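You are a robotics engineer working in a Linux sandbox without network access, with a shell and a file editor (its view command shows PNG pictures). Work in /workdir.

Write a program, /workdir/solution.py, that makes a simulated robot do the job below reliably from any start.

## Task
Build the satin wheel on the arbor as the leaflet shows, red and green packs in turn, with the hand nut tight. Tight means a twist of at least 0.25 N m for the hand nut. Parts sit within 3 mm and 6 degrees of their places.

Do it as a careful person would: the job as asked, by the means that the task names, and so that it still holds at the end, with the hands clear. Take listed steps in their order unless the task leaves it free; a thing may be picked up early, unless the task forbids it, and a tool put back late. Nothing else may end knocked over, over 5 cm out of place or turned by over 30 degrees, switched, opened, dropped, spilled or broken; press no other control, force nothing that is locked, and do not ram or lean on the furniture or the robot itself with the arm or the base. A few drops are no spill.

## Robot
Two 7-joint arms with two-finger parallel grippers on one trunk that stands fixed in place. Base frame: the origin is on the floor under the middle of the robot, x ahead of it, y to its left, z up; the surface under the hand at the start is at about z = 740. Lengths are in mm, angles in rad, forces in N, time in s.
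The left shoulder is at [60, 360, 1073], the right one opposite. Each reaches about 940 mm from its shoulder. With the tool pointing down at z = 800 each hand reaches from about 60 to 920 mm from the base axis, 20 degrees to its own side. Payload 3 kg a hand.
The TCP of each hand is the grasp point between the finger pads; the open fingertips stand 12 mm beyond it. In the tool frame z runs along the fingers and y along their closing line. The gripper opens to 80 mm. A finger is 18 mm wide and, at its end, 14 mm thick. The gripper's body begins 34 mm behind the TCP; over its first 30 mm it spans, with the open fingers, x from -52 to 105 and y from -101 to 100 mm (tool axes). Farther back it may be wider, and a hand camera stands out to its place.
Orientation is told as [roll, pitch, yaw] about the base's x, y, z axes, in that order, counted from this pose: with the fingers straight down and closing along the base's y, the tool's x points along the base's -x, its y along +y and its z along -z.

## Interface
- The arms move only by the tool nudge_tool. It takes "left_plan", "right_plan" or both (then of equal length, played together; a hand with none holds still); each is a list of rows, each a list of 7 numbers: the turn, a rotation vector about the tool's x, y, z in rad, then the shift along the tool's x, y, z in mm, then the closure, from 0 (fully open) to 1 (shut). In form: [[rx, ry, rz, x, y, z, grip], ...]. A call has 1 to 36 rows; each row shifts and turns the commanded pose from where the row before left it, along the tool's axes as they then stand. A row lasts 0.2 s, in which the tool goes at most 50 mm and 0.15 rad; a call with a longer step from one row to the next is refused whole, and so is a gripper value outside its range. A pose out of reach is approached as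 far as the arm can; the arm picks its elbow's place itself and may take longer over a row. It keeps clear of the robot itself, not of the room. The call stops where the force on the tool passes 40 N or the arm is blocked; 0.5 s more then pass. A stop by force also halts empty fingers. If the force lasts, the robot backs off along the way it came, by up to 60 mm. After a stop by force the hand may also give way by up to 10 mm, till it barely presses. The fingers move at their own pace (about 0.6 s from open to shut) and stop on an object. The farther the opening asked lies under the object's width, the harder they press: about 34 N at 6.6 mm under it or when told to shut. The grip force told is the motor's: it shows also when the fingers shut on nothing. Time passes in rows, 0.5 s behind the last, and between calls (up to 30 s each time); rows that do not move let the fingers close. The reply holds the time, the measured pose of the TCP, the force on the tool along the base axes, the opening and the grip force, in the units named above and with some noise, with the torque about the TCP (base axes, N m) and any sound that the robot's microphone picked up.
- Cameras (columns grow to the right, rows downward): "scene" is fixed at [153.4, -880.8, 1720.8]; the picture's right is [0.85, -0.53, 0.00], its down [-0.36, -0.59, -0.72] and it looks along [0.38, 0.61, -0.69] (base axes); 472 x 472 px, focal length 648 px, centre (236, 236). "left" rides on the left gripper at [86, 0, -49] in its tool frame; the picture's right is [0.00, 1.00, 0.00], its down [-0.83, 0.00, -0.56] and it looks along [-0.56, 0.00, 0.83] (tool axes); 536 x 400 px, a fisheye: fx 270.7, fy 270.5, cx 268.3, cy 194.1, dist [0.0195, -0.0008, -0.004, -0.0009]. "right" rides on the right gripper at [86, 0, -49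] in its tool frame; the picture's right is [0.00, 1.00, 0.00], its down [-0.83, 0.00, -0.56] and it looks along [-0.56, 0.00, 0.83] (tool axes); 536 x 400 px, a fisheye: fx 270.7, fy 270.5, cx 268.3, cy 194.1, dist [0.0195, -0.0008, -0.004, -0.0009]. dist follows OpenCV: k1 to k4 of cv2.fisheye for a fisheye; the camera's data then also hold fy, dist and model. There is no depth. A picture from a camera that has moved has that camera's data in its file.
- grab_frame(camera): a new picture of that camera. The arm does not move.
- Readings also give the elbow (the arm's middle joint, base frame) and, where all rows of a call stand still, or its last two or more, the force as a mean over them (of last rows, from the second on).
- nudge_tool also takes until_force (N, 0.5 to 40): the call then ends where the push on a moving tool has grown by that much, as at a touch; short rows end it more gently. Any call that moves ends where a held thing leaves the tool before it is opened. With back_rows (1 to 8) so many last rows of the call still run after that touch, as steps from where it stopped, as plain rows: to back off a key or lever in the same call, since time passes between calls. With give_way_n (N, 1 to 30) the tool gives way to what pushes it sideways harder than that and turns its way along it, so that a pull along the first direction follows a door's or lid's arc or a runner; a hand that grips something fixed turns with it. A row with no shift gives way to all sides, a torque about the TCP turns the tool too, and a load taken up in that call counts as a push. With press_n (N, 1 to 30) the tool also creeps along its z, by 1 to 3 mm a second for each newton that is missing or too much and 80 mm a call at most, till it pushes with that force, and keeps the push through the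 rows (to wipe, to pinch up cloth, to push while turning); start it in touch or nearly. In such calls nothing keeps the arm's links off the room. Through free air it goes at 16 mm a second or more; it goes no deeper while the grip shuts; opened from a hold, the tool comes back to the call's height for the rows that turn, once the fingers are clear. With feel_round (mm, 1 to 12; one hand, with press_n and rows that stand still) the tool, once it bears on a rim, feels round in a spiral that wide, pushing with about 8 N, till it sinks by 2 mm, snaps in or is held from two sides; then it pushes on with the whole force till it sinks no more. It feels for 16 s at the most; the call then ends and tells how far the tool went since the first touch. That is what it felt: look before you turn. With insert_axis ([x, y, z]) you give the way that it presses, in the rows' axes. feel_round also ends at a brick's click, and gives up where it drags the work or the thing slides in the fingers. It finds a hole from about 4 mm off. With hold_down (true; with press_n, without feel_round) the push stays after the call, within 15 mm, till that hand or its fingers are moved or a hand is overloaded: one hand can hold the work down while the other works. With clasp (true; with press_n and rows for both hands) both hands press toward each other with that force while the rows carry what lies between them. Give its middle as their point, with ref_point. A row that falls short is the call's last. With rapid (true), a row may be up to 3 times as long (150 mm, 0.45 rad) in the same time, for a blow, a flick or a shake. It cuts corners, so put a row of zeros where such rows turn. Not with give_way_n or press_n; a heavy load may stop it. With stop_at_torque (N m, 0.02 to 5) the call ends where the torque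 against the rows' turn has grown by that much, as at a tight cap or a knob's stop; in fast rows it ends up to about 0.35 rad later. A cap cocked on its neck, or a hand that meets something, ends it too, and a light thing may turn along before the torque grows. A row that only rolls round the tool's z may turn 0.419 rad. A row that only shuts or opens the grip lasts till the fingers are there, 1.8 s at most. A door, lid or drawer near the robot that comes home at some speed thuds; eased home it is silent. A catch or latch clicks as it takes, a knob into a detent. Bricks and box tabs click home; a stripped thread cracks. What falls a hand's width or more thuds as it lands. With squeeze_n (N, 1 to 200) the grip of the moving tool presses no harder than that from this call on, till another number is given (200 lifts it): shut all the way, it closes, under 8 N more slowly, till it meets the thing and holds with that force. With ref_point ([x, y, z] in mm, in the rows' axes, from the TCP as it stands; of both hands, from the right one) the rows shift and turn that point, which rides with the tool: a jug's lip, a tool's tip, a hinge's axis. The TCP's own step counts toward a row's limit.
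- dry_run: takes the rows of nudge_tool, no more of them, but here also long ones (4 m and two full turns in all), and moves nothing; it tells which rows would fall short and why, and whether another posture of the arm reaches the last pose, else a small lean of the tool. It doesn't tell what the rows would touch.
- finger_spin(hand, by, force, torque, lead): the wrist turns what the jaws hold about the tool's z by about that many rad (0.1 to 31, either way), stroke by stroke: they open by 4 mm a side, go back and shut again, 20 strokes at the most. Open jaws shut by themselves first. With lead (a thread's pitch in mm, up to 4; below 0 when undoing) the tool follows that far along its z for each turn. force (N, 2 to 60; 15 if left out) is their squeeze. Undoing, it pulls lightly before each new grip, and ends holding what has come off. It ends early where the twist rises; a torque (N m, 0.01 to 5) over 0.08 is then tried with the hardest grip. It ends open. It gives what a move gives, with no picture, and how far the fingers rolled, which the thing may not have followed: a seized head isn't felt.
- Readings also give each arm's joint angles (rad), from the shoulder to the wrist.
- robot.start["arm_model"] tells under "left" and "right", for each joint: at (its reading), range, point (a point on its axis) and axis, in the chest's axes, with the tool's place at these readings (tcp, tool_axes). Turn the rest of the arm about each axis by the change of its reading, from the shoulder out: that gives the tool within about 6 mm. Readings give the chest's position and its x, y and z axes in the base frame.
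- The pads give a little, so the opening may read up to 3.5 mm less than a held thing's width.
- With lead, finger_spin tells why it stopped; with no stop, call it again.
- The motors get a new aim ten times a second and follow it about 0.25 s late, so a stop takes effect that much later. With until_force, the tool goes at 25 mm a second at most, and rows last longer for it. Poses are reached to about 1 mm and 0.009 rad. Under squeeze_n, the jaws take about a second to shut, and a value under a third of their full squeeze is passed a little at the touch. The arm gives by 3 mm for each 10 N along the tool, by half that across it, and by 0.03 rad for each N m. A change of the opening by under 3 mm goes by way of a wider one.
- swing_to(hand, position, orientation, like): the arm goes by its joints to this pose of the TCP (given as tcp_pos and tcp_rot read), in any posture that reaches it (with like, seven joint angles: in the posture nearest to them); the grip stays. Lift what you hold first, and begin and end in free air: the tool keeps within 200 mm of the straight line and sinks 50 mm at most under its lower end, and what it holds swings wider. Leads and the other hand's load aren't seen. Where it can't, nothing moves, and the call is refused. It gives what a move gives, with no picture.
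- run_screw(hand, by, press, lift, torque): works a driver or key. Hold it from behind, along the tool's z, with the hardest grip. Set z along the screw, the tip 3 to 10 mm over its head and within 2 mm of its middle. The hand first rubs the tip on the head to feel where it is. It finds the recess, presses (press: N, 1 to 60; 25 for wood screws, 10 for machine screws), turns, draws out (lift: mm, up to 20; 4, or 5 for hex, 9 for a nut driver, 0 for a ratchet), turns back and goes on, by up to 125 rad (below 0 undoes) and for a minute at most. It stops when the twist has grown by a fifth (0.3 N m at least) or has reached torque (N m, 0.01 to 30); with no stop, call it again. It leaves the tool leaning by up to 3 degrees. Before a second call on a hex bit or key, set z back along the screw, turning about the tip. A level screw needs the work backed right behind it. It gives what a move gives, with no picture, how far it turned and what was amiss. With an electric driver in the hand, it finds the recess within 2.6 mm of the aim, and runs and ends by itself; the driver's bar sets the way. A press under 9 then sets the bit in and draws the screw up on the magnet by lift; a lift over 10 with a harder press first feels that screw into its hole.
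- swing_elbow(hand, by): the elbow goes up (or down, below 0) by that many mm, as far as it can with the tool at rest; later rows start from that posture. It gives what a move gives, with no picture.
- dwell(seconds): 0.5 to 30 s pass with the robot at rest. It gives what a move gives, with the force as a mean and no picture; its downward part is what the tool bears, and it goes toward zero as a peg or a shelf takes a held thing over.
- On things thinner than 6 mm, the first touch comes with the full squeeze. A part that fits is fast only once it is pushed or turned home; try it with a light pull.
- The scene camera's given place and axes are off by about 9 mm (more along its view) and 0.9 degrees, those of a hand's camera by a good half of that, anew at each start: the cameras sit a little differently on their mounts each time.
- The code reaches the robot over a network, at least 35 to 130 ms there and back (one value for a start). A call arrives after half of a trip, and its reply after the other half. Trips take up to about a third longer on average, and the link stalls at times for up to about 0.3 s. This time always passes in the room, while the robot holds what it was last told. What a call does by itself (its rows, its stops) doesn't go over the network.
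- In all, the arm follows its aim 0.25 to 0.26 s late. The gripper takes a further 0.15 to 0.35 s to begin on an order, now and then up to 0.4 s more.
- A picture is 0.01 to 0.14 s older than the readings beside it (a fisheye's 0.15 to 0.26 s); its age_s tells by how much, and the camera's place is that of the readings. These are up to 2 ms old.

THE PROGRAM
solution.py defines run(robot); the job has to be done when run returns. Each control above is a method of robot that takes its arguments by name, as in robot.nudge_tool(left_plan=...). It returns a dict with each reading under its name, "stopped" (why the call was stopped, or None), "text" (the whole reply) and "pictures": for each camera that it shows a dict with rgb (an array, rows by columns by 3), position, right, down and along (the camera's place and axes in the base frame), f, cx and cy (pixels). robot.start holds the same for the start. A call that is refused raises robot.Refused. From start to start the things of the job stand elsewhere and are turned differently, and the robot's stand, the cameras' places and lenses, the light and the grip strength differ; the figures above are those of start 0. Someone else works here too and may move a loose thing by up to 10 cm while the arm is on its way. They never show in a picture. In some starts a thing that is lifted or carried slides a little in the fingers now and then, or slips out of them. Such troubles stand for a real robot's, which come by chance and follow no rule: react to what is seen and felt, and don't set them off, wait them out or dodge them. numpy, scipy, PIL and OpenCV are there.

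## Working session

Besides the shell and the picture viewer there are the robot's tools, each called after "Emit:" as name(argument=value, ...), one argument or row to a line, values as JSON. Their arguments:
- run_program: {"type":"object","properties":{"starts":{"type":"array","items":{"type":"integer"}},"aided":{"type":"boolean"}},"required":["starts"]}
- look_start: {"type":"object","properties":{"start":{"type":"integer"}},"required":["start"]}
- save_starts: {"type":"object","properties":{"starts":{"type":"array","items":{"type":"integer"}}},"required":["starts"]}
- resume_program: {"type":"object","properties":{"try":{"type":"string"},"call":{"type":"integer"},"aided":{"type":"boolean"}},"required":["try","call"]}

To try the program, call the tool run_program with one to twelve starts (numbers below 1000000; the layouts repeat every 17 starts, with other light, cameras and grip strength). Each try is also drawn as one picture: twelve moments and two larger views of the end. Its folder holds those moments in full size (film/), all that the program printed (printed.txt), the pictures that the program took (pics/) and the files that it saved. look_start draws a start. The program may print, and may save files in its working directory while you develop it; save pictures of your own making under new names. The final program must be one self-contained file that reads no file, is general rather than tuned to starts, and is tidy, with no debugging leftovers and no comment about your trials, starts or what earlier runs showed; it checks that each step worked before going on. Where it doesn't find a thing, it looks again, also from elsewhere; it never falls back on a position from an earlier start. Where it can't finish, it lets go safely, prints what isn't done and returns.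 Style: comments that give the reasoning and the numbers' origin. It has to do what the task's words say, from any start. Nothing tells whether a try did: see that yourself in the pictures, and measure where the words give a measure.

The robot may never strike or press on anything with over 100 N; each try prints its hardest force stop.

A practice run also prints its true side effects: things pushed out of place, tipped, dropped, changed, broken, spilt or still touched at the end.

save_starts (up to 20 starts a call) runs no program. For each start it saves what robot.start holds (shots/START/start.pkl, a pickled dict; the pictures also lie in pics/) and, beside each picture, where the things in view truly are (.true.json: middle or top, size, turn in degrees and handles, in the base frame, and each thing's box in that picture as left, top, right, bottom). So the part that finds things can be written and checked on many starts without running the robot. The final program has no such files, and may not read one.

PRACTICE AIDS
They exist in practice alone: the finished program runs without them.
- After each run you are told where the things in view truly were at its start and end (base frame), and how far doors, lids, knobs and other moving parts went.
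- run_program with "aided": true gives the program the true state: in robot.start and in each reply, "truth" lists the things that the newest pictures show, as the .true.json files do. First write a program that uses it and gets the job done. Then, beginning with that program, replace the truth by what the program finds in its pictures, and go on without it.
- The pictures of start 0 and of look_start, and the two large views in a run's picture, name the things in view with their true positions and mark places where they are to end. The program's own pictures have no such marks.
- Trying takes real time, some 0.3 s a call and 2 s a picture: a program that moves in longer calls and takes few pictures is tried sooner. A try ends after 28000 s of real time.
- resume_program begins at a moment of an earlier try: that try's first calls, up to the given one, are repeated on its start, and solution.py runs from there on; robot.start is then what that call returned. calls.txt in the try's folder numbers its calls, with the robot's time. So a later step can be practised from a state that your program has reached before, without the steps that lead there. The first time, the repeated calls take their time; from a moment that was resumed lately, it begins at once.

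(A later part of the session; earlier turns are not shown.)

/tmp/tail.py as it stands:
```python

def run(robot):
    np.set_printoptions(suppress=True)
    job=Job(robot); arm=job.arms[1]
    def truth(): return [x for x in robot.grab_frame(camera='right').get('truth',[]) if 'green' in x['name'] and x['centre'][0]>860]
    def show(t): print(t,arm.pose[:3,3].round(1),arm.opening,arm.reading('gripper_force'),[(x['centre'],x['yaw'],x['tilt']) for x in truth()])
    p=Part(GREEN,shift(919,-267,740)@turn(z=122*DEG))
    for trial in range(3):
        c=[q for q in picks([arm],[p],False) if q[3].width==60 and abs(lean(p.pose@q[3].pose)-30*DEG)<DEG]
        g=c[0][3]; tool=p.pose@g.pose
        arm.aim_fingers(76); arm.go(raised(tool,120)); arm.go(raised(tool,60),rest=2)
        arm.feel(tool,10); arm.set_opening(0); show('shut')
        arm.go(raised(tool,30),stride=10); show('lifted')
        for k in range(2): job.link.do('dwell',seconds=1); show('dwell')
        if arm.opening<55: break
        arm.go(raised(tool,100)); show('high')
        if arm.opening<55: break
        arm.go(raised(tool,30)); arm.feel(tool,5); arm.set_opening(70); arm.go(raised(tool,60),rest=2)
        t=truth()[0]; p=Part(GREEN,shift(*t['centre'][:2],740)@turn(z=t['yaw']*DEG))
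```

```bash
cd /workdir; wc -l dev/src/*; cat dev/build.sh; cat dev/ed.py
```

```text
  177 dev/src/10_base.py
  132 dev/src/20_view.py
  100 dev/src/30_fit.py
  275 dev/src/35_parts.py
  343 dev/src/40_find.py
  227 dev/src/50_arm.py
  239 dev/src/60_plan.py
  461 dev/src/80_job.py
 1954 total
#!/bin/bash
# usage: build.sh tail.py ...
cd /workdir; cat dev/src/*.py "$@" > solution.py; python3 -m py_compile solution.py
def sub(f,a,b):
    p='/workdir/dev/src/'+f; s=open(p).read(); assert s.count(a)==1,(f,a,s.count(a)); open(p,'w').write(s.replace(a,b))
def cut(f,a,b,new):
    p='/workdir/dev/src/'+f; s=open(p).read(); assert s.count(a)==1,(f,a,s.count(a)); i=s.index(a); j=s.index(b,i+1) if b else len(s); open(p,'w').write(s[:i]+new+s[j:])
```

```bash
cd /workdir; cat dev/src/80_job*
```

```text
# ----------------------------------------------------------------------------
# The job
# ----------------------------------------------------------------------------

# Tool poses (x, y toward the arm's own side, yaw in degrees), 270 mm over the table. They are chosen
# so that each spot within reach is seen steeply from at least two sides.
SURVEY = ((520, 100, 0), (720, 40, -60), (800, 220, 30), (760, 340, 60), (760, 340, -60), (720, 460, -90),
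          (480, 400, 0))
SURVEY_Z = TABLE_Z + 270
# Views round the arbor for calibration: yaw, pitch, how far short of the axis, and height.
ROUND_THE_ARBOR = ((90, 0, 0, 175), (0, 0, 45, 175), (0, 20, -20, 185), (-90, 0, 0, 175), (-180, 0, -20, 175))
TIGHT, PITCH = 0.4, 1.75  # N m, with a margin over the task's 0.25; the pitch of an M12 thread
LOST_MOTION = 2.7 * DEG  # the play of a pack in its slot and between the loose fingers
TALLEST_PART = Pack.length  # loads are carried higher than that, as a part may have been moved unseen
PATIENCE = 80  # moves allowed without getting further; a setback counts as 6


class Job:
    def __init__(self, robot):
        self.link = Link(robot)
        self.arms = [Arm(self.link, "left"), Arm(self.link, "right")]
        self.bench = Bench()
        self.todo = list(ORDER)
        self.surveys, self.twisted = 0, False
        self.close_views = []  # of a part that was not as expected, for the next search

    # Moving about

    def travel(self, arm, tool, above=0.0):
        """Bring the tool over a pose, with the other arm out of the way."""
        for other in self.arms:
            if other is not arm and apart(other.pose, other.rest_pose) > 20:
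                self.route(other, other.rest_pose)
                other.raise_elbow()
        self.route(arm, tool, above)

    def route(self, arm, tool, above=0.0):
        """Over all that is on the way, and no higher than that: what slips should not fall far."""
        goal, solids = raised(tool, above), self.bench.obstacles()
        opening = max(arm.opening, FULL_OPENING * (1 - arm.closure))
        load = arm.load.skin if arm.load else np.zeros((1, 3))

        def free_height(pose):
            points = np.vstack([arm.skin(pose, opening), apply(pose, load)])
            rise = max(0.0, TABLE_Z + TALLEST_PART + 5 - points[:, 2].min())
            while room(points + rise * UP, solids) < 18:
                rise += 10
            return pose[2, 3] + rise

        way = arm.sweep(goal)
        # Each pose is as high as its neighbours need, and the way has no dips.
        heights = ndimage.maximum_filter1d([free_height(pose) for pose in way], 3)
        heights = np.minimum(np.maximum.accumulate(heights), np.maximum.accumulate(heights[::-1])[::-1])
        way = [arm.drawn_in(at_height(pose, z)) for pose, z in zip(way, heights)] + [goal]
        if not arm.can_follow(way + [tool]):
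            arm.failures.append(tool)
            raise Setback(f"the {arm.name} arm has no free way")
        arm.go(*way, rest=STILL)

    # Looking

    def survey(self):
        """Pictures of the whole table, each time from somewhat other places."""
        views, other = [], self.surveys % 3
        self.surveys += 1
        for arm in self.arms:
            arm.aim_fingers(FULL_OPENING)
            for x, y, yaw in SURVEY:
                self.travel(arm, tool_at(x - 30 * other, arm.side * y, SURVEY_Z, arm.side * (yaw - 20 * other) * DEG))
                views.append(arm.look())
        return views

    def look_round_arbor(self, arm, poses=ROUND_THE_ARBOR):
        outward = unit((self.bench.arbor[:3, 3] - arm.shoulder) * [1, 1, 0])
        views = []
        for yaw, pitch, short, z in poses:
            tool = (shift(*self.bench.arbor[:2, 3], TABLE_Z + z)
                    @ turn(z=math.atan2(outward[1], outward[0]) + arm.side * yaw * DEG)
                    @ shift(-short) @ turn(y=pitch * DEG) @ FINGERS_DOWN)
            self.travel(arm, arm.drawn_in(tool))
            views.append(arm.look())
        return views

    def get_bearings(self):
        """Find the arbor, calibrate both cameras on it, and find the rest."""
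        bench, views = self.bench, [arm.first_view for arm in self.arms]
        for _ in range(3):
            views += self.survey()
            bench.arbor, bench.leaflet = find_arbor(views), find_leaflet(views)
            if bench.arbor is not None and bench.leaflet is not None:
                break
        if bench.arbor is None:
            raise Setback("the arbor was not found")
        found = []
        for arm in self.arms[::-1]:
            close = self.look_round_arbor(arm)
            arbor, share = calibrate(close, bench.arbor)
            if share < 0.7:
                raise Setback(f"the {arm.name} camera does not see the arbor as it should")
            # Views from farther off then pin down the way that the camera points.
            far = [view for view in views if view.camera is arm.camera and apart(view.pose, arbor) < 420]
            found.append(calibrate(close + far, arbor)[0])
            views += close
        bench.arbor = found[0] @ step(between(*found) / 2)
        self.take_stock(views)

    def take_stock(self, views):
        bench, leaflet = self.bench, find_leaflet(views)
        bench.leaflet = bench.leaflet if leaflet is None else leaflet
        bench.racks = find_racks(views)
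        for find in (find_parts, find_strays):
            missing = collections.Counter(self.todo) - collections.Counter(part.kind for part in bench.loose)
            bench.loose += find(views, bench, list(missing.elements()))

    def read_wheel(self, views, held=()):
        """Bring the wheel's turn up to date.

        The slots give it within 45 degrees, and the packs' colours the rest. Once a flange covers
        the slots, the colours have to tell it alone.
        """
        bench, hub, angles = self.bench, Part(HUB, self.bench.hub.pose), np.arange(-45, 45) * DEG
        blockers = [solid for solid in bench.fixtures() if solid.middle[2] > hub.middle[2] + 1
                    or solid.extent[2] > HUB.height] + list(held)
        if bench.rings[-1] is bench.hub:
            angles = np.arange(8) * Hub.period
            turn_hub(hub, views, blockers)
            if refine(hub, views, blockers, (0.3, 0.3, 0, 0, 0, 0.1)) < HUB.sure:
                raise Setback("the hub's slots are not seen")
        # In doubt, the wheel has not turned.
        doubts = [discord(hub.pose @ turn(z=angle), bench.packs, views, blockers) + min(0.4, abs(angle) / 2)
                  for angle in angles]
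        best = hub.pose @ turn(z=angles[np.argmin(doubts)])
        bench.hub.pose = shift(*best[:2, 3], bench.hub.pose[2, 3]) @ turn(z=heading(best))

    def check_mounted(self, views, slots):
        """Whether the next part is on its seat now. One stuck above it, or a slack nut, counts as loose."""
        bench, kind = self.bench, self.todo[0]
        if isinstance(kind, Pack):
            self.read_wheel(views)
        for k in slots if isinstance(kind, Pack) else [None]:
            seat = bench.next_seat if k is None else bench.slot(k)
            part = find_on_arbor(kind, seat, views, bench.fixtures())
            if part and (part.pose[2, 3] > seat[2, 3] + 2.5 or kind is NUT and not self.twisted):
                bench.loose.append(part)
            elif part:
                if k is None:
                    bench.rings.append(Part(kind, seat @ turn(z=wrap(heading(part.pose) - heading(seat), Hub.period))))
                    bench.hub = bench.rings[-1] if kind is HUB else bench.hub
                else:
                    bench.packs[k] = kind
                self.todo.pop(0)
                return True
        return False

    def look_at(self, part, arm):
        """Make sure of a loose part, and sharpen its pose, from where the arm is."""
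        view, spread = arm.look(), ON_ITS_FLOOR if part.tip < DEG / 10 else ANYHOW
        if refine(part, [view], self.bench.blockers(part), spread, FROM_CLOSE) < part.kind.sure:
            self.close_views = [view]
            raise Setback(f"the {part.kind.name} is not where it should be")

    def check_load(self, arm, view):
        """Follow a slide in the fingers. False if the load is not seen there any more."""
        load, tool, blockers = arm.load, arm.pose, self.bench.fixtures()
        # One picture tells depth poorly, so a pose that still fits is kept.
        kept = Part(load.kind, tool @ load.pose)
        best, pose = refine(kept, [view], blockers, IN_THE_FINGERS / 10, (3, 2), tool) + 0.15, kept.pose
        for z, pitch in itertools.product((0, 5, 10), (0, 0.15, -0.15, 0.3, -0.3)):
            if best < 0.9:
                part = Part(load.kind, tool @ shift(z=z) @ turn(y=pitch) @ load.pose)
                share = refine(part, [view], blockers, IN_THE_FINGERS, FROM_CLOSE, tool)
                best, pose = (share, part.pose) if share > best else (best, pose)
        if best > load.kind.sure:
            load.pose = inverse(tool) @ pose
        return best > load.kind.sure

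    # Handling

    def take(self, plan):
        """Look at the part from close by, grip it and lift it. False if the look calls for a new plan."""
        arm, part, grasp = plan.arm, plan.part, plan.grasp
        arm.aim_fingers(plan.opening)
        self.travel(arm, part.pose @ grasp.pose, HOVER)
        expected = part.pose
        try:
            self.look_at(part, arm)
            if apart(expected, part.pose) < 4:
                self.grip(arm, part, grasp)
        except Setback:
            arm.failures.append(expected @ grasp.pose)
            raise
        return arm.load is not None

    def grip(self, arm, part, grasp):
        tool = part.pose @ grasp.pose
        if arm.feel(tool, 10) > 3:
            raise Setback(f"something is in the way to the {part.kind.name}")
        if part.kind is NUT:
            arm.settle(tool)  # it will be spun about the tool's axis
        # Shutting centres the part between the pads and squares it to them; the other errors stay.
        error = between(tool, arm.pose) * [1, 0, 1, 0, 1, 0]
        arm.set_opening(0)
        arm.load = Load(part.kind, Grasp(grasp.pose @ step(error), grasp.width))
        self.bench.loose.remove(part)
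        arm.check_grip()
        arm.go(*[move @ tool for move in way_up(self.bench, part)], stride=10)

    def let_go(self, arm, rise=HOVER):
        width, arm.load = arm.load.width, None
        arm.set_opening(width + LET_GO)
        arm.go(arm.drawn_in(raised(arm.pose, rise)), rest=STILL)

    def has_room(self, arm, tool):
        """Whether the arm can let go of its load at that pose."""
        free = tightness(arm, tool, arm.load.width + LET_GO, self.bench.obstacles(), least_room=0) < math.inf
        return free and arm.can_follow([tool])

    def put_down(self, arm, pose):
        """Set the load on the table in that pose. Returns the part, which may have settled otherwise."""
        kind = arm.load.kind
        tool = tool_for(kind, pose, arm.load.first_grasp, False)
        self.travel(arm, tool, HOVER / 2)
        # If the load has slid too far for the hand to follow, it is let down askew.
        if self.check_load(arm, arm.look()):
            better = tool_for(kind, pose, arm.load.grasp, False)
            tool = better if self.has_room(arm, raised(better, 1)) else tool
        if arm.misses(raised(tool, HOVER / 2), 4, 0.03):
            arm.go(raised(tool, HOVER / 2))
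        if not arm.feel(raised(tool, 4), 6):
            arm.feel(raised(tool, -1.5), 4, stride=1.5)
        self.let_go(arm)
        self.bench.loose.append(Part(kind, pose).right_way_up())
        return self.bench.loose[-1]

    def free_hand(self, arm):
        """After a setback: put down what the hand still holds, and lift it clear."""
        load = arm.load
        if load:
            places = set_downs(self.bench, self.arms, Part(load.kind, arm.pose @ inverse(load.first_grasp.pose)))
            place = best_target(arm, load.kind, load.first_grasp, places, False)[0]
            if place:
                self.put_down(arm, place.pose)
            else:
                arm.feel(at_height(arm.pose, TABLE_Z + TIP), 5)
                self.let_go(arm)
        elif arm.pose[2, 3] < SURVEY_Z - 100:
            arm.set_opening(max(arm.opening, FULL_OPENING * (1 - arm.closure)))
            arm.play(arm.path([arm.drawn_in(raised(arm.pose, HOVER))]))
        arm.raise_elbow()

    def thread(self, arm, end, mouth):
        """Lower the load to the tool pose end. That far above it, it meets the shaft or the slot."""
        if arm.feel(raised(end, mouth + 3), 8) > 2:
            return False
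        arm.settle(raised(end, mouth + 3))
        # Slowly at first, as a stop takes effect 0.25 s late.
        if arm.feel(raised(end, mouth - 5), 8, stride=1.5) > 2:
            down = arm.pose[2, :3] * -1
            arm.play([], 2, press_n=10, feel_round=3, insert_axis=[float(v) for v in down])
            if arm.pose[2, 3] > end[2, 3] + mouth - 5:
                return False
            end = shift(*arm.pose[:2, 3] - end[:2, 3]) @ end
        return arm.pose[2, 3] < end[2, 3] + 1 or arm.feel(end, 10) < 2

    def mount(self, arm, place):
        """Put the load on its seat; a second and a third go each begin with a new look."""
        bench, kind = self.bench, arm.load.kind
        is_pack = isinstance(kind, Pack)
        seat = bench.slot(place.slot) if is_pack else place.pose
        # Heights over the seat: where a slot or the shaft begins to guide, and where the camera
        # sees a pack's foot past the stud, or a ring clears the stud.
        mouth = HUB.height if is_pack else TABLE_Z + SHAFT_Z - seat[2, 3]
        clear = mouth + 32
        self.travel(arm, seat @ arm.load.grasp.pose, clear)
        for _ in range(3):
            view = arm.look()
            if not self.check_load(arm, view):
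                raise Setback(f"the {kind.name} has shifted in the fingers")
            if is_pack:
                self.read_wheel([view], placed(arm.load.solids, arm.pose))
                seat = bench.slot(place.slot)
            tool, end = seat @ arm.load.grasp.pose, tool_for(kind, seat, arm.load.grasp, True)
            if not self.has_room(arm, end):
                raise Setback(f"the {kind.name} has slid too far to be put on")
            if kind is NUT:
                return self.screw_on(arm, tool)
            arm.go(raised(tool, clear))
            if self.thread(arm, end, tool[2, 3] + mouth - end[2, 3]):
                self.let_go(arm, TABLE_Z + 175 - arm.pose[2, 3])
                if not self.check_mounted([arm.look()], [place.slot]):
                    raise Setback(f"the {kind.name} is not seen on its seat")
                return
            arm.go(at_height(arm.pose, tool[2, 3] + clear), stride=10, rest=STILL)
        raise Setback(f"the {kind.name} does not go on")

    def screw_on(self, arm, tool):
        """Set the nut on the stud and run it down until it is tight."""
        axis = at_height(self.bench.arbor, tool[2, 3]) @ turn(z=tilt_and_yaw(tool)[1] - heading(self.bench.arbor))
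        axis = axis @ FINGERS_DOWN
        if apart(axis, tool) > 2 or askew(axis, tool) > 3 * DEG:
            raise Setback("the hand nut is not held along the tool's axis")
        start = TABLE_Z + STUD_Z - self.bench.next_seat[2, 3]
        arm.go(raised(axis, start + 3))
        arm.settle(raised(axis, start + 3))
        arm.feel(raised(axis, start - 8), 5, stride=1.5)
        arm.load = None
        self.run_down(arm)

    def run_down(self, arm):
        """Spin the nut that is between the fingers until the twist is reached, and see that it sits."""
        for _ in range(6):  # 10 turns are needed, and a call makes nearly 5
            stopped = self.link.do("finger_spin", hand=arm.name, by=31, lead=PITCH, torque=TIGHT)
            arm.aim_fingers(arm.opening)
            if stopped:
                break
        self.twisted = "torque" in (stopped or "")
        arm.go(at_height(arm.pose, TABLE_Z + 195), rest=STILL)
        if not self.check_mounted([arm.look()], []):
            raise Setback("the hand nut is not tight")

    def tighten(self, nut):
        """Take a nut that is on the stud already, and go on with it."""
        axis = at_height(self.bench.arbor, nut.pose[2, 3]) @ turn(z=heading(nut.pose) - heading(self.bench.arbor))
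        arm, tool = min(((arm, axis @ grasp.pose) for arm in self.arms for grasp in NUT.grasps(True)),
                        key=lambda way: way[0].strain(way[1]))
        arm.aim_fingers(NUT.width + 20)
        self.travel(arm, tool, HOVER)
        if arm.feel(tool, 10) > 3:
            raise Setback("something is in the way to the hand nut")
        arm.settle(tool)
        self.bench.loose.remove(nut)
        self.run_down(arm)

    def turn_wheel(self, angle):
        """Turn the wheel by one of its packs, which the fingers hold loosely."""
        bench = self.bench
        arm, arc = best_turn(bench, self.arms, angle + math.copysign(LOST_MOTION, angle))
        if arm is None:
            raise Setback("no pack can be reached to turn the wheel by")
        arm.aim_fingers(Pack.width + LET_GO)
        self.travel(arm, arc[0], HOVER)
        if arm.feel(arc[0], 8) > 3:
            raise Setback("the fingers do not go down between the packs")
        arm.set_opening(Pack.width + 1)
        stopped = arm.play(arc[1:], until_force=15)
        arm.set_opening(Pack.width + LET_GO)
        bench.hub.pose = bench.hub.pose @ turn(z=heading(arm.pose @ inverse(arc[0])))
        arm.go(arm.drawn_in(at_height(arm.pose, TABLE_Z + 175)), rest=STILL)
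        self.read_wheel([arm.look()])
        if stopped:
            raise Setback("the wheel does not turn freely")

    # The steps

    def carry_out(self, plan):
        if plan.place.wheel_turn:
            self.turn_wheel(plan.place.wheel_turn)
        elif self.take(plan):
            if plan.mounting:
                self.mount(plan.arm, plan.place)
            else:
                self.look_at(self.put_down(plan.arm, plan.place.pose), plan.arm)

    def take_off(self):
        """Undo the last step."""
        bench, kind = self.bench, ORDER[-len(self.todo) - 1]
        slots = {Part(kind, bench.slot(k)): k for k in bench.packs if bench.packs[k] is kind}
        plan = best_plan(bench, self.arms, list(slots) or bench.rings[-1:], False)
        if plan is None and slots:
            return self.turn_wheel(math.pi / 2)
        if plan is None:
            raise Setback(f"the {kind.name} cannot be taken off again")
        if slots:
            del bench.packs[slots[plan.part]]
        else:
            bench.rings.pop()
        bench.loose.append(plan.part)
        self.todo.insert(0, kind)
        return self.carry_out(plan)

    def make_room(self, part):
        """Get at a part that no grasp reaches: move a neighbour away, or else take the wheel apart."""
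        bench = self.bench
        for other in sorted(bench.loose, key=lambda other: apart(other.pose, part.pose))[1:]:
            plan = apart(other.pose, part.pose) < 120 and best_plan(bench, self.arms, [other], False)
            if plan:
                return self.carry_out(plan)
        bare = copy.copy(bench)
        bare.rings, bare.packs = [], {}
        if not (bench.rings and best_plan(bare, self.arms, [part], False)):
            raise Setback(f"there is no way to take the {part.kind.name}")
        return self.take_off()

    def advance(self):
        """Do the next thing that brings the job on."""
        bench, kind = self.bench, self.todo[0]
        due = [part for part in bench.loose if part.kind is kind]
        if not due:
            raise Setback(f"no {kind.name} is seen")
        if kind is NUT and np.linalg.norm(due[0].middle[:2] - bench.arbor[:2, 3]) < 2:
            return self.tighten(due[0])
        # What the wheel would block is moved out before anything more goes on, unless it is due now.
        hemmed = [part for part in bench.loose if hemmed_in(bench, self.arms, part)]
        # On the leaflet, the red packs point to the plate's sides. Under a flange, that is seen less exactly.
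        askance = wrap(bench.wheel_turn, math.pi / 2) if len(bench.packs) == 8 else 0.0
        if not hemmed and abs(askance) > (2 if kind is FLANGE else 4) * DEG:
            return self.turn_wheel(-askance)
        parts = hemmed or due
        plan = len(hemmed) < 2 and parts[0].kind is kind and best_plan(bench, self.arms, parts, True)
        for part in parts:
            plan = plan or best_plan(bench, self.arms, [part], False)
        return self.carry_out(plan) if plan else self.make_room(parts[0])

    def look_again(self):
        """After a setback: empty the hands, see how far the wheel has got, and find the loose parts anew."""
        bench, kind = self.bench, self.todo[0]
        for arm in self.arms:
            self.free_hand(arm)
        views, self.close_views = self.close_views + self.survey(), []
        nearer = min(self.arms, key=lambda arm: np.linalg.norm(arm.shoulder - bench.arbor[:3, 3]))
        close = self.look_round_arbor(nearer)
        bench.loose = []
        self.check_mounted(close, [k for k in range(kind is GREEN, 8, 2) if k not in bench.packs])
        if bench.packs:
            self.read_wheel(close)
        self.take_stock(views + close)

    def build(self):
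        self.get_bearings()
        fewest, patience, in_doubt = len(self.todo), PATIENCE, False
        while self.todo:
            try:
                self.look_again() if in_doubt else self.advance()
                patience, in_doubt = patience - 1, False
            except Setback as setback:
                print(f"Setback: {setback}.")
                patience, in_doubt = patience - 6, True
            if len(self.todo) < fewest:
                fewest, patience = len(self.todo), PATIENCE
            elif patience < 0:
                raise Setback(f"the {self.todo[0].name} could not be mounted")

    def withdraw(self):
        """Leave both hands empty, open and clear of the work."""
        for arm in sorted(self.arms, key=lambda arm: arm.pose[2, 3]):
            try:
                self.free_hand(arm)
                arm.aim_fingers(FULL_OPENING)
                self.route(arm, arm.rest_pose)
            except Setback as setback:
                print(f"While withdrawing: {setback}.")


def run(robot):
    job = Job(robot)
    try:
        job.build()
        print("The wheel is built and the hand nut is tight.")
    except Setback as setback:
        print(f"Stopped, as {setback}. Not mounted: {', '.join(kind.name for kind in job.todo)}.")
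    job.withdraw()
```

```bash
cd /workdir; cat dev/src/10_base.py dev/src/20_view.py dev/src/30_fit.py
```

```text
import collections
import copy
import functools
import itertools
import math

import cv2
import numpy as np
from scipy import ndimage
from scipy.optimize import least_squares
from scipy.spatial.transform import Rotation

# ----------------------------------------------------------------------------
# Poses and solids (mm and rad; a pose is a 4 x 4 matrix)
# ----------------------------------------------------------------------------

UP = np.array([0.0, 0.0, 1.0])
DEG = math.pi / 180
FINGERS_DOWN = np.diag([-1.0, 1.0, -1.0, 1.0])  # the tool at roll = pitch = yaw = 0


def shift(x=0.0, y=0.0, z=0.0):
    pose = np.eye(4)
    pose[:3, 3] = x, y, z
    return pose


def turn(x=0.0, y=0.0, z=0.0):
    """The pose of a rotation vector."""
    pose = np.eye(4)
    pose[:3, :3] = cv2.Rodrigues(np.array([x, y, z], float))[0]
    return pose


def step(six):
    return shift(*six[:3]) @ turn(*six[3:])


def between(a, b):
    """Shift and rotation vector that lead from pose a to pose b, in a's axes."""
    rel = inverse(a) @ b
    return np.r_[rel[:3, 3], Rotation.from_matrix(rel[:3, :3]).as_rotvec()]


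def inverse(pose):
    out = np.eye(4)
    out[:3, :3] = pose[:3, :3].T
    out[:3, 3] = -pose[:3, :3].T @ pose[:3, 3]
    return out


def raised(pose, by):
    return shift(z=by) @ pose


def at_height(pose, z):
    return raised(pose, z - pose[2, 3])


def apply(pose, points):
    return np.asarray(points, float) @ pose[:3, :3].T + pose[:3, 3]


def unit(v):
    return v / (np.linalg.norm(v, axis=-1, keepdims=True) + 1e-12)


def wrap(angle, period=2 * math.pi):
    return (angle + period / 2) % period - period / 2


def heading(pose):
    return math.atan2(pose[1, 0], pose[0, 0])


def lean(pose):
    """Angle between the pose's z axis and the vertical, whichever end is up."""
    return math.acos(min(1.0, abs(pose[2, 2])))


def apart(a, b):
    return float(np.linalg.norm(a[:3, 3] - b[:3, 3]))


def askew(a, b):
    """The angle by which two poses differ."""
    return math.acos(np.clip(((a[:3, :3] * b[:3, :3]).sum() - 1) / 2, -1, 1))


def circle(radius, z, count=48):
    a = np.arange(count) * 2 * math.pi / count
    return np.c_[radius * np.cos(a), radius * np.sin(a), np.full(count, float(z))]


def lattice(xs, ys, z):
    return np.stack(np.meshgrid(xs, ys, [z], indexing="ij"), axis=-1)[:, :, 0]


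class Solid:
    """A box, or a cylinder about its z axis."""

    def __init__(self, pose, half, rounded=False):
        self.pose, self.half, self.rounded = pose, np.array(half, float), rounded
        self.middle, self.extent = pose[:3, 3], np.abs(pose[:3, :3]) @ self.half

    @staticmethod
    def box(xs, ys, zs):
        span = np.sort([xs, ys, zs], axis=1)
        return Solid(shift(*span.mean(axis=1)), (span[:, 1] - span[:, 0]) / 2)

    @staticmethod
    def cylinder(radius, low, high):
        return Solid(shift(z=(low + high) / 2), (radius, radius, (high - low) / 2), True)

    def at(self, pose):
        return Solid(pose @ self.pose, self.half, self.rounded)

    def distance(self, points):
        """Signed distance of points from the surface."""
        q = np.abs((points - self.pose[:3, 3]) @ self.pose[:3, :3])
        if self.rounded:
            q = np.stack([np.hypot(q[..., 0], q[..., 1]), q[..., 2]], axis=-1) - self.half[1:]
        else:
            q = q - self.half
        return np.linalg.norm(np.maximum(q, 0), axis=-1) + np.minimum(q.max(axis=-1), 0)

    def corners(self):
        if self.rounded:
            own = np.vstack([circle(self.half[0], s * self.half[2]) for s in (-1, 1)])
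        else:
            own = np.array(list(itertools.product((-1, 1), repeat=3))) * self.half
        return apply(self.pose, own)

    def skin(self, spacing):
        """Points all over the surface."""
        grid = np.stack(np.meshgrid(*[np.linspace(-1, 1, math.ceil(2 * h / spacing) + 1)
                                      for h in self.half]), axis=-1).reshape(-1, 3)
        grid = grid[np.abs(grid).max(axis=1) > 0.999]
        if self.rounded:
            grid[:, :2] = unit(grid[:, :2]) * np.abs(grid[:, :2]).max(axis=1, keepdims=True)
        return apply(self.pose, grid * self.half)

    def hides(self, eye, points):
        """Whether the solid lies between the eye and each point."""
        back = inverse(self.pose)
        start, way = apply(back, eye), (points - eye) @ self.pose[:3, :3] + 1e-9
        ends = np.stack([(-self.half - start) / way, (self.half - start) / way])
        first, last = ends.min(axis=0).max(axis=-1), ends.max(axis=0).min(axis=-1)
        if self.rounded:
            a, b = (way[:, :2] ** 2).sum(axis=1), way[:, :2] @ start[:2]
            root = np.sqrt(np.maximum(b * b - a * (start[:2] @ start[:2] - self.half[0] ** 2), 0))
            first, last = np.maximum(first, (-b - root) / a), np.minimum(last, (-b + root) / a)
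        return (first < last) & (first < 1) & (last > 0)


def hidden(eye, points, solids):
    """Whether any of the solids lies between the eye and each point."""
    out = np.zeros(len(points), bool)
    if len(points):
        low, high = np.minimum(points.min(axis=0), eye), np.maximum(points.max(axis=0), eye)
        for solid in solids:
            if (solid.middle + solid.extent > low).all() and (solid.middle - solid.extent < high).all():
                out |= solid.hides(eye, points)
    return out


def room(points, solids, plenty=25.0):
    """The least distance between the points and the solids; more than plenty is not told."""
    low, high = points.min(axis=0) - plenty, points.max(axis=0) + plenty
    least = plenty
    for solid in solids:
        if (solid.middle + solid.extent > low).all() and (solid.middle - solid.extent < high).all():
            near = points[(np.abs(points - solid.middle) < solid.extent + plenty).all(axis=1)]
            least = solid.distance(near).min(initial=least)
    return least


# ----------------------------------------------------------------------------
# The hand
# ----------------------------------------------------------------------------

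TABLE_Z = 740.0  # from the task
FULL_OPENING = 80.0
TIP = 12.0       # the fingertips stand this far beyond the TCP


def finger_solids(opening):
    """Pad, slanted middle and root of both fingers in the tool frame (read off side views)."""
    return [Solid.box((-x, x), (side * (opening / 2 + inner), side * (opening / 2 + outer)), zs)
            for side in (-1, 1)
            for x, inner, outer, zs in ((9, 0, 14, (-7, TIP)), (10, 8, 20, (-14, -7)),
                                        (10.5, 12, 26, (-34, -14)))]


# The rest of the hand: palm, housing, the block on its back, the camera, the camera's
# rod and the wrist. The outer bounds are the task's, the steps are read off side views.
BODY = [Solid.box((-21, 21), (-101, 100), (-60, -34)), Solid.box((-32, 32), (-103, 103), (-108, -60)),
        Solid.box((-52, -20), (-20, 20), (-85, -46)), Solid.box((74, 110), (-18, 18), (-86, -47)),
        Solid.box((30, 76), (-8, 8), (-100, -68)), Solid.cylinder(48, -260, -108)]


# ----------------------------------------------------------------------------
# Pictures
# ----------------------------------------------------------------------------

def ramp(value, low, high):
    return np.clip((value - low) / (high - low), 0, 1)


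def sample(image, pixels):
    """Bilinear values of an image at an array of (column, row) pairs."""
    flat = pixels.reshape(-1, 2).astype(np.float32)
    count = len(flat)
    flat = np.vstack([flat, np.zeros((256 - count % 256, 2), np.float32)]).reshape(-1, 256, 2)
    out = cv2.remap(image, flat, None, cv2.INTER_LINEAR, borderValue=0)
    return out.reshape((-1,) + image.shape[2:])[:count].reshape(pixels.shape[:-1] + image.shape[2:])


class Camera:
    """A hand's fisheye: its lens, its place on the tool, and how it sees the table's colour."""

    def __init__(self, picture, tool):
        axes = np.array([picture["right"], picture["down"], picture["along"]], float).T
        told = shift(*picture["position"])
        told[:3, :3] = Rotation.from_matrix(axes).as_matrix()
        self.mount = inverse(tool) @ told  # off by several mm until it is calibrated
        self.focal = np.array([picture["f"], picture["fy"]])
        self.centre = np.array([picture["cx"], picture["cy"]])
        self.lens = np.r_[np.asarray(picture["dist"], float)[::-1], 1.0]
        # The table fills most of the work area, so the median there is its colour.
        view = View(picture, self, tool, FULL_OPENING)
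        pixels = view.project(lattice(np.arange(400, 860, 10), np.arange(-500, 500, 10), TABLE_Z))
        self.table_colour = np.median(sample(view.rgb, pixels[view.usable(pixels)]), axis=0)


class View:
    """One picture, with the pose of the tool that carried the camera."""

    def __init__(self, picture, camera, tool, opening):
        self.rgb = np.asarray(picture["rgb"], np.float32)
        self.camera, self.tool, self.opening = camera, tool, opening
        self.maps = {}

    @property
    def pose(self):
        return self.tool @ self.camera.mount

    @property
    def eye(self):
        return self.pose[:3, 3]

    def project(self, points, pose=None):
        pose = self.pose if pose is None else pose
        q = (points - pose[:3, 3]) @ pose[:3, :3]
        off = np.hypot(q[..., 0], q[..., 1]) + 1e-9
        angle = np.minimum(np.arctan2(off, q[..., 2]), 1.5)
        bent = angle * np.polyval(self.camera.lens, angle * angle)
        return self.camera.centre + self.camera.focal * q[..., :2] * (bent / off)[..., None]

    def blank_out(self, mask, clouds):
        """A copy of the mask that is 0 over each cloud of points, and for 2 px round it."""
        mask = mask.copy()
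        for cloud in clouds:
            outline = cv2.convexHull(self.project(cloud).round().astype(np.int32))
            cv2.fillConvexPoly(mask, outline, 0)
            cv2.polylines(mask, [outline], True, 0, 4)
        return mask

    def mask(self):
        """1 where the picture shows the room rather than the lens's rim, the palm or a finger."""
        mask = np.zeros(self.rgb.shape[:2], np.float32)
        cv2.circle(mask, tuple(int(c) for c in self.camera.centre), int(1.03 * self.camera.focal[0]), 1, -1)
        mask[:4] = mask[-4:] = mask[:, :4] = mask[:, -4:] = 0
        palm = [Solid.box((-21, 21), (y, y + 25), (-60, -34)) for y in range(-100, 100, 25)]
        return self.blank_out(mask, [apply(self.tool, solid.skin(12)) for solid in finger_solids(self.opening) + palm])

    def without(self, clouds):
        other = copy.copy(self)
        other.mask = self.blank_out(self.mask, clouds)
        return other

    def usable(self, pixels):
        return sample(self.mask, pixels) > 0.99

    def likeness(self, colour):
        """How much each pixel looks like a material, from 0 to 1.

        Hues are log ratios against the table's colour, which takes out the lamp, the
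        camera's cast and the shadows. The limits lie midway between the materials' values.
        """
        if colour not in self.maps:
            level = np.log((cv2.GaussianBlur(self.rgb, (0, 0), 0.7) + 4) / (self.camera.table_colour + 4))
            red, blue, light = level[..., 0] - level[..., 1], level[..., 2] - level[..., 1], level[..., 1]
            grey = ramp(blue - red, 0.06, 0.2) * ramp(red, -0.36, -0.26) * ramp(-blue, -0.5, -0.4)
            glare = ramp(self.rgb[..., 1], 170, 250)  # a glint is clipped, which makes it paler
            self.maps[colour] = {
                "red": lambda: ramp(red, 0.3, 0.7) * ramp(blue, -0.35, -0.15),
                "green": lambda: ramp(-red, 0.3, 0.6) * ramp(-blue, -0.2, 0.0),
                "brass": lambda: ramp(0.45 * glare - blue, 0.4, 0.75),
                "wood": lambda: ramp(-blue, 0.1, 0.25) * ramp(red, 0.05, 0.2),
                "grey": lambda: grey,
                "paper": lambda: ramp(blue - red, 0.03, 0.1),
                "black": lambda: np.maximum(grey * np.interp(-light, (0.1, 0.35, 0.8), (0, 0.6, 1)),
                                            ramp(-light, 0.9, 1.4) * ramp(-abs(red), -0.35, -0.2)),
            }[colour]().astype(np.float32)
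        return self.maps[colour]


# ----------------------------------------------------------------------------
# Fitting known shapes to the edges in pictures
# ----------------------------------------------------------------------------

class Edge:
    """Points on a shape's edge, each with the edge's direction and the way into the material.

    With a colour, the edge is where that material ends; without, any step in the picture.
    """

    def __init__(self, points, along, inward, colour=None):
        self.points, self.along, self.inward, self.colour = points, along, inward, colour

    def only(self, keep):
        return Edge(self.points[keep], self.along[keep], self.inward[keep], self.colour)


def along_corners(corners, spacing):
    """Evenly spread points, and their directions, on a closed polygon."""
    sides = np.roll(corners, -1, axis=0) - corners
    ends = np.cumsum(np.linalg.norm(sides, axis=1))
    at = np.arange(spacing / 2, ends[-1], spacing)
    side = np.searchsorted(ends, at)
    along = unit(sides[side])
    return corners[side] + sides[side] - along * (ends[side] - at)[:, None], along


def silhouette(corners, eye, colour, spacing):
    """The outline of the corners' convex hull, seen from the eye."""
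    middle = corners.mean(axis=0)
    ahead = unit(middle - eye)
    across = unit(np.cross(ahead, [0.31, 0.95, 0.03]))
    q = (corners - eye) @ np.c_[across, np.cross(ahead, across), ahead]
    hull = cv2.convexHull((q[:, :2] / np.maximum(q[:, 2:], 1)).astype(np.float32), returnPoints=False)
    points, along = along_corners(corners[hull.ravel()], spacing)
    return Edge(points, along, unit(middle - points), colour)


def rim(corners, colour, spacing, hole=False):
    """The border of a level face, given anticlockwise; for a hole the material lies outside."""
    points, along = along_corners(corners, spacing)
    return Edge(points, along, np.cross(UP, along) * (-1 if hole else 1), colour)


def in_picture(view, pose, edge, blockers):
    """The edge's unhidden points, their pixels and their outward normals in the picture."""
    world = apply(pose, edge.points)
    edge = edge.only(view.usable(view.project(world)) & ~hidden(view.eye, world, blockers))
    pixels, ahead, inside = (view.project(apply(pose, edge.points + 0.3 * way))
                             for way in (0, edge.along, edge.inward))
    normals = unit((ahead - pixels)[:, ::-1] * [1, -1])
    normals *= -np.sign(((inside - pixels) * normals).sum(axis=1))[:, None]
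    return edge, pixels, normals


class Sighting:
    """Where one picture really shows an edge: for each point, a line in the picture."""

    def __init__(self, view, pose, edge, blockers, reach):
        edge, pixels, normals = in_picture(view, pose, edge, blockers)
        offsets = np.arange(-reach - 4, reach + 2.1, 0.5)
        scan = pixels[:, None] + offsets[:, None] * normals[:, None]
        slope = np.linalg.norm(ndimage.gaussian_filter1d(sample(view.rgb, scan), 1.3, axis=1, order=1), axis=2)
        merit = np.sqrt(slope)
        if edge.colour:
            # The material has to end here: gone 2 px outside, and there 2 px inside, or 4 px
            # where a bright background bleeds into a shadow.
            like = sample(view.likeness(edge.colour), scan)
            inside = np.maximum(np.roll(like, 4, axis=1), 0.7 * np.roll(like, 8, axis=1))
            merit = merit * np.maximum(inside - np.roll(like, -4, axis=1) - 0.25, 0)
        peak = (slope >= np.roll(slope, 1, axis=1)) & (slope > np.roll(slope, -1, axis=1)) & (slope > 0.8)
        merit *= peak * view.usable(scan) * (np.abs(offsets) <= reach) * np.exp(-0.5 * (offsets / reach) ** 2)
        rows = np.flatnonzero(merit.max(axis=1) > 0)
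        best = merit[rows].argmax(axis=1)
        before, top, after = (slope[rows, best + k] for k in (-1, 0, 1))
        self.offsets = offsets[best] + 0.25 * (after - before) / (2 * top - before - after)
        self.view, self.colour, self.sought = view, edge.colour, len(pixels)
        self.points, self.normals = edge.points[rows], normals[rows]
        self.lines = (pixels[rows] * self.normals).sum(axis=1) + self.offsets

    def misses(self, pose, camera=None):
        return (self.view.project(apply(pose, self.points), camera) * self.normals).sum(axis=1) - self.lines


def solve(misses, spread, scale, start=None):
    """The numbers that bring the misses (px) to zero, each kept within about its spread.

    One Gauss-Newton step with Cauchy weights: misses well over the scale count as outliers.
    """
    start = np.zeros(len(spread)) if start is None else start
    now, x = misses(start), start / spread
    slopes = np.stack([misses(start + 1e-3 * nudge) - now for nudge in np.diag(spread)], axis=1) * 1e3
    at_zero = now - slopes @ x
    for _ in range(8):
        # Neighbouring points share their errors, so each one counts for a fraction only.
        weights = 0.5 / (scale ** 2 + (at_zero + slopes @ x) ** 2)
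        x = np.linalg.solve(slopes.T @ (slopes * weights[:, None]) + np.eye(len(x)), -slopes.T @ (weights * at_zero))
    return x * spread
```

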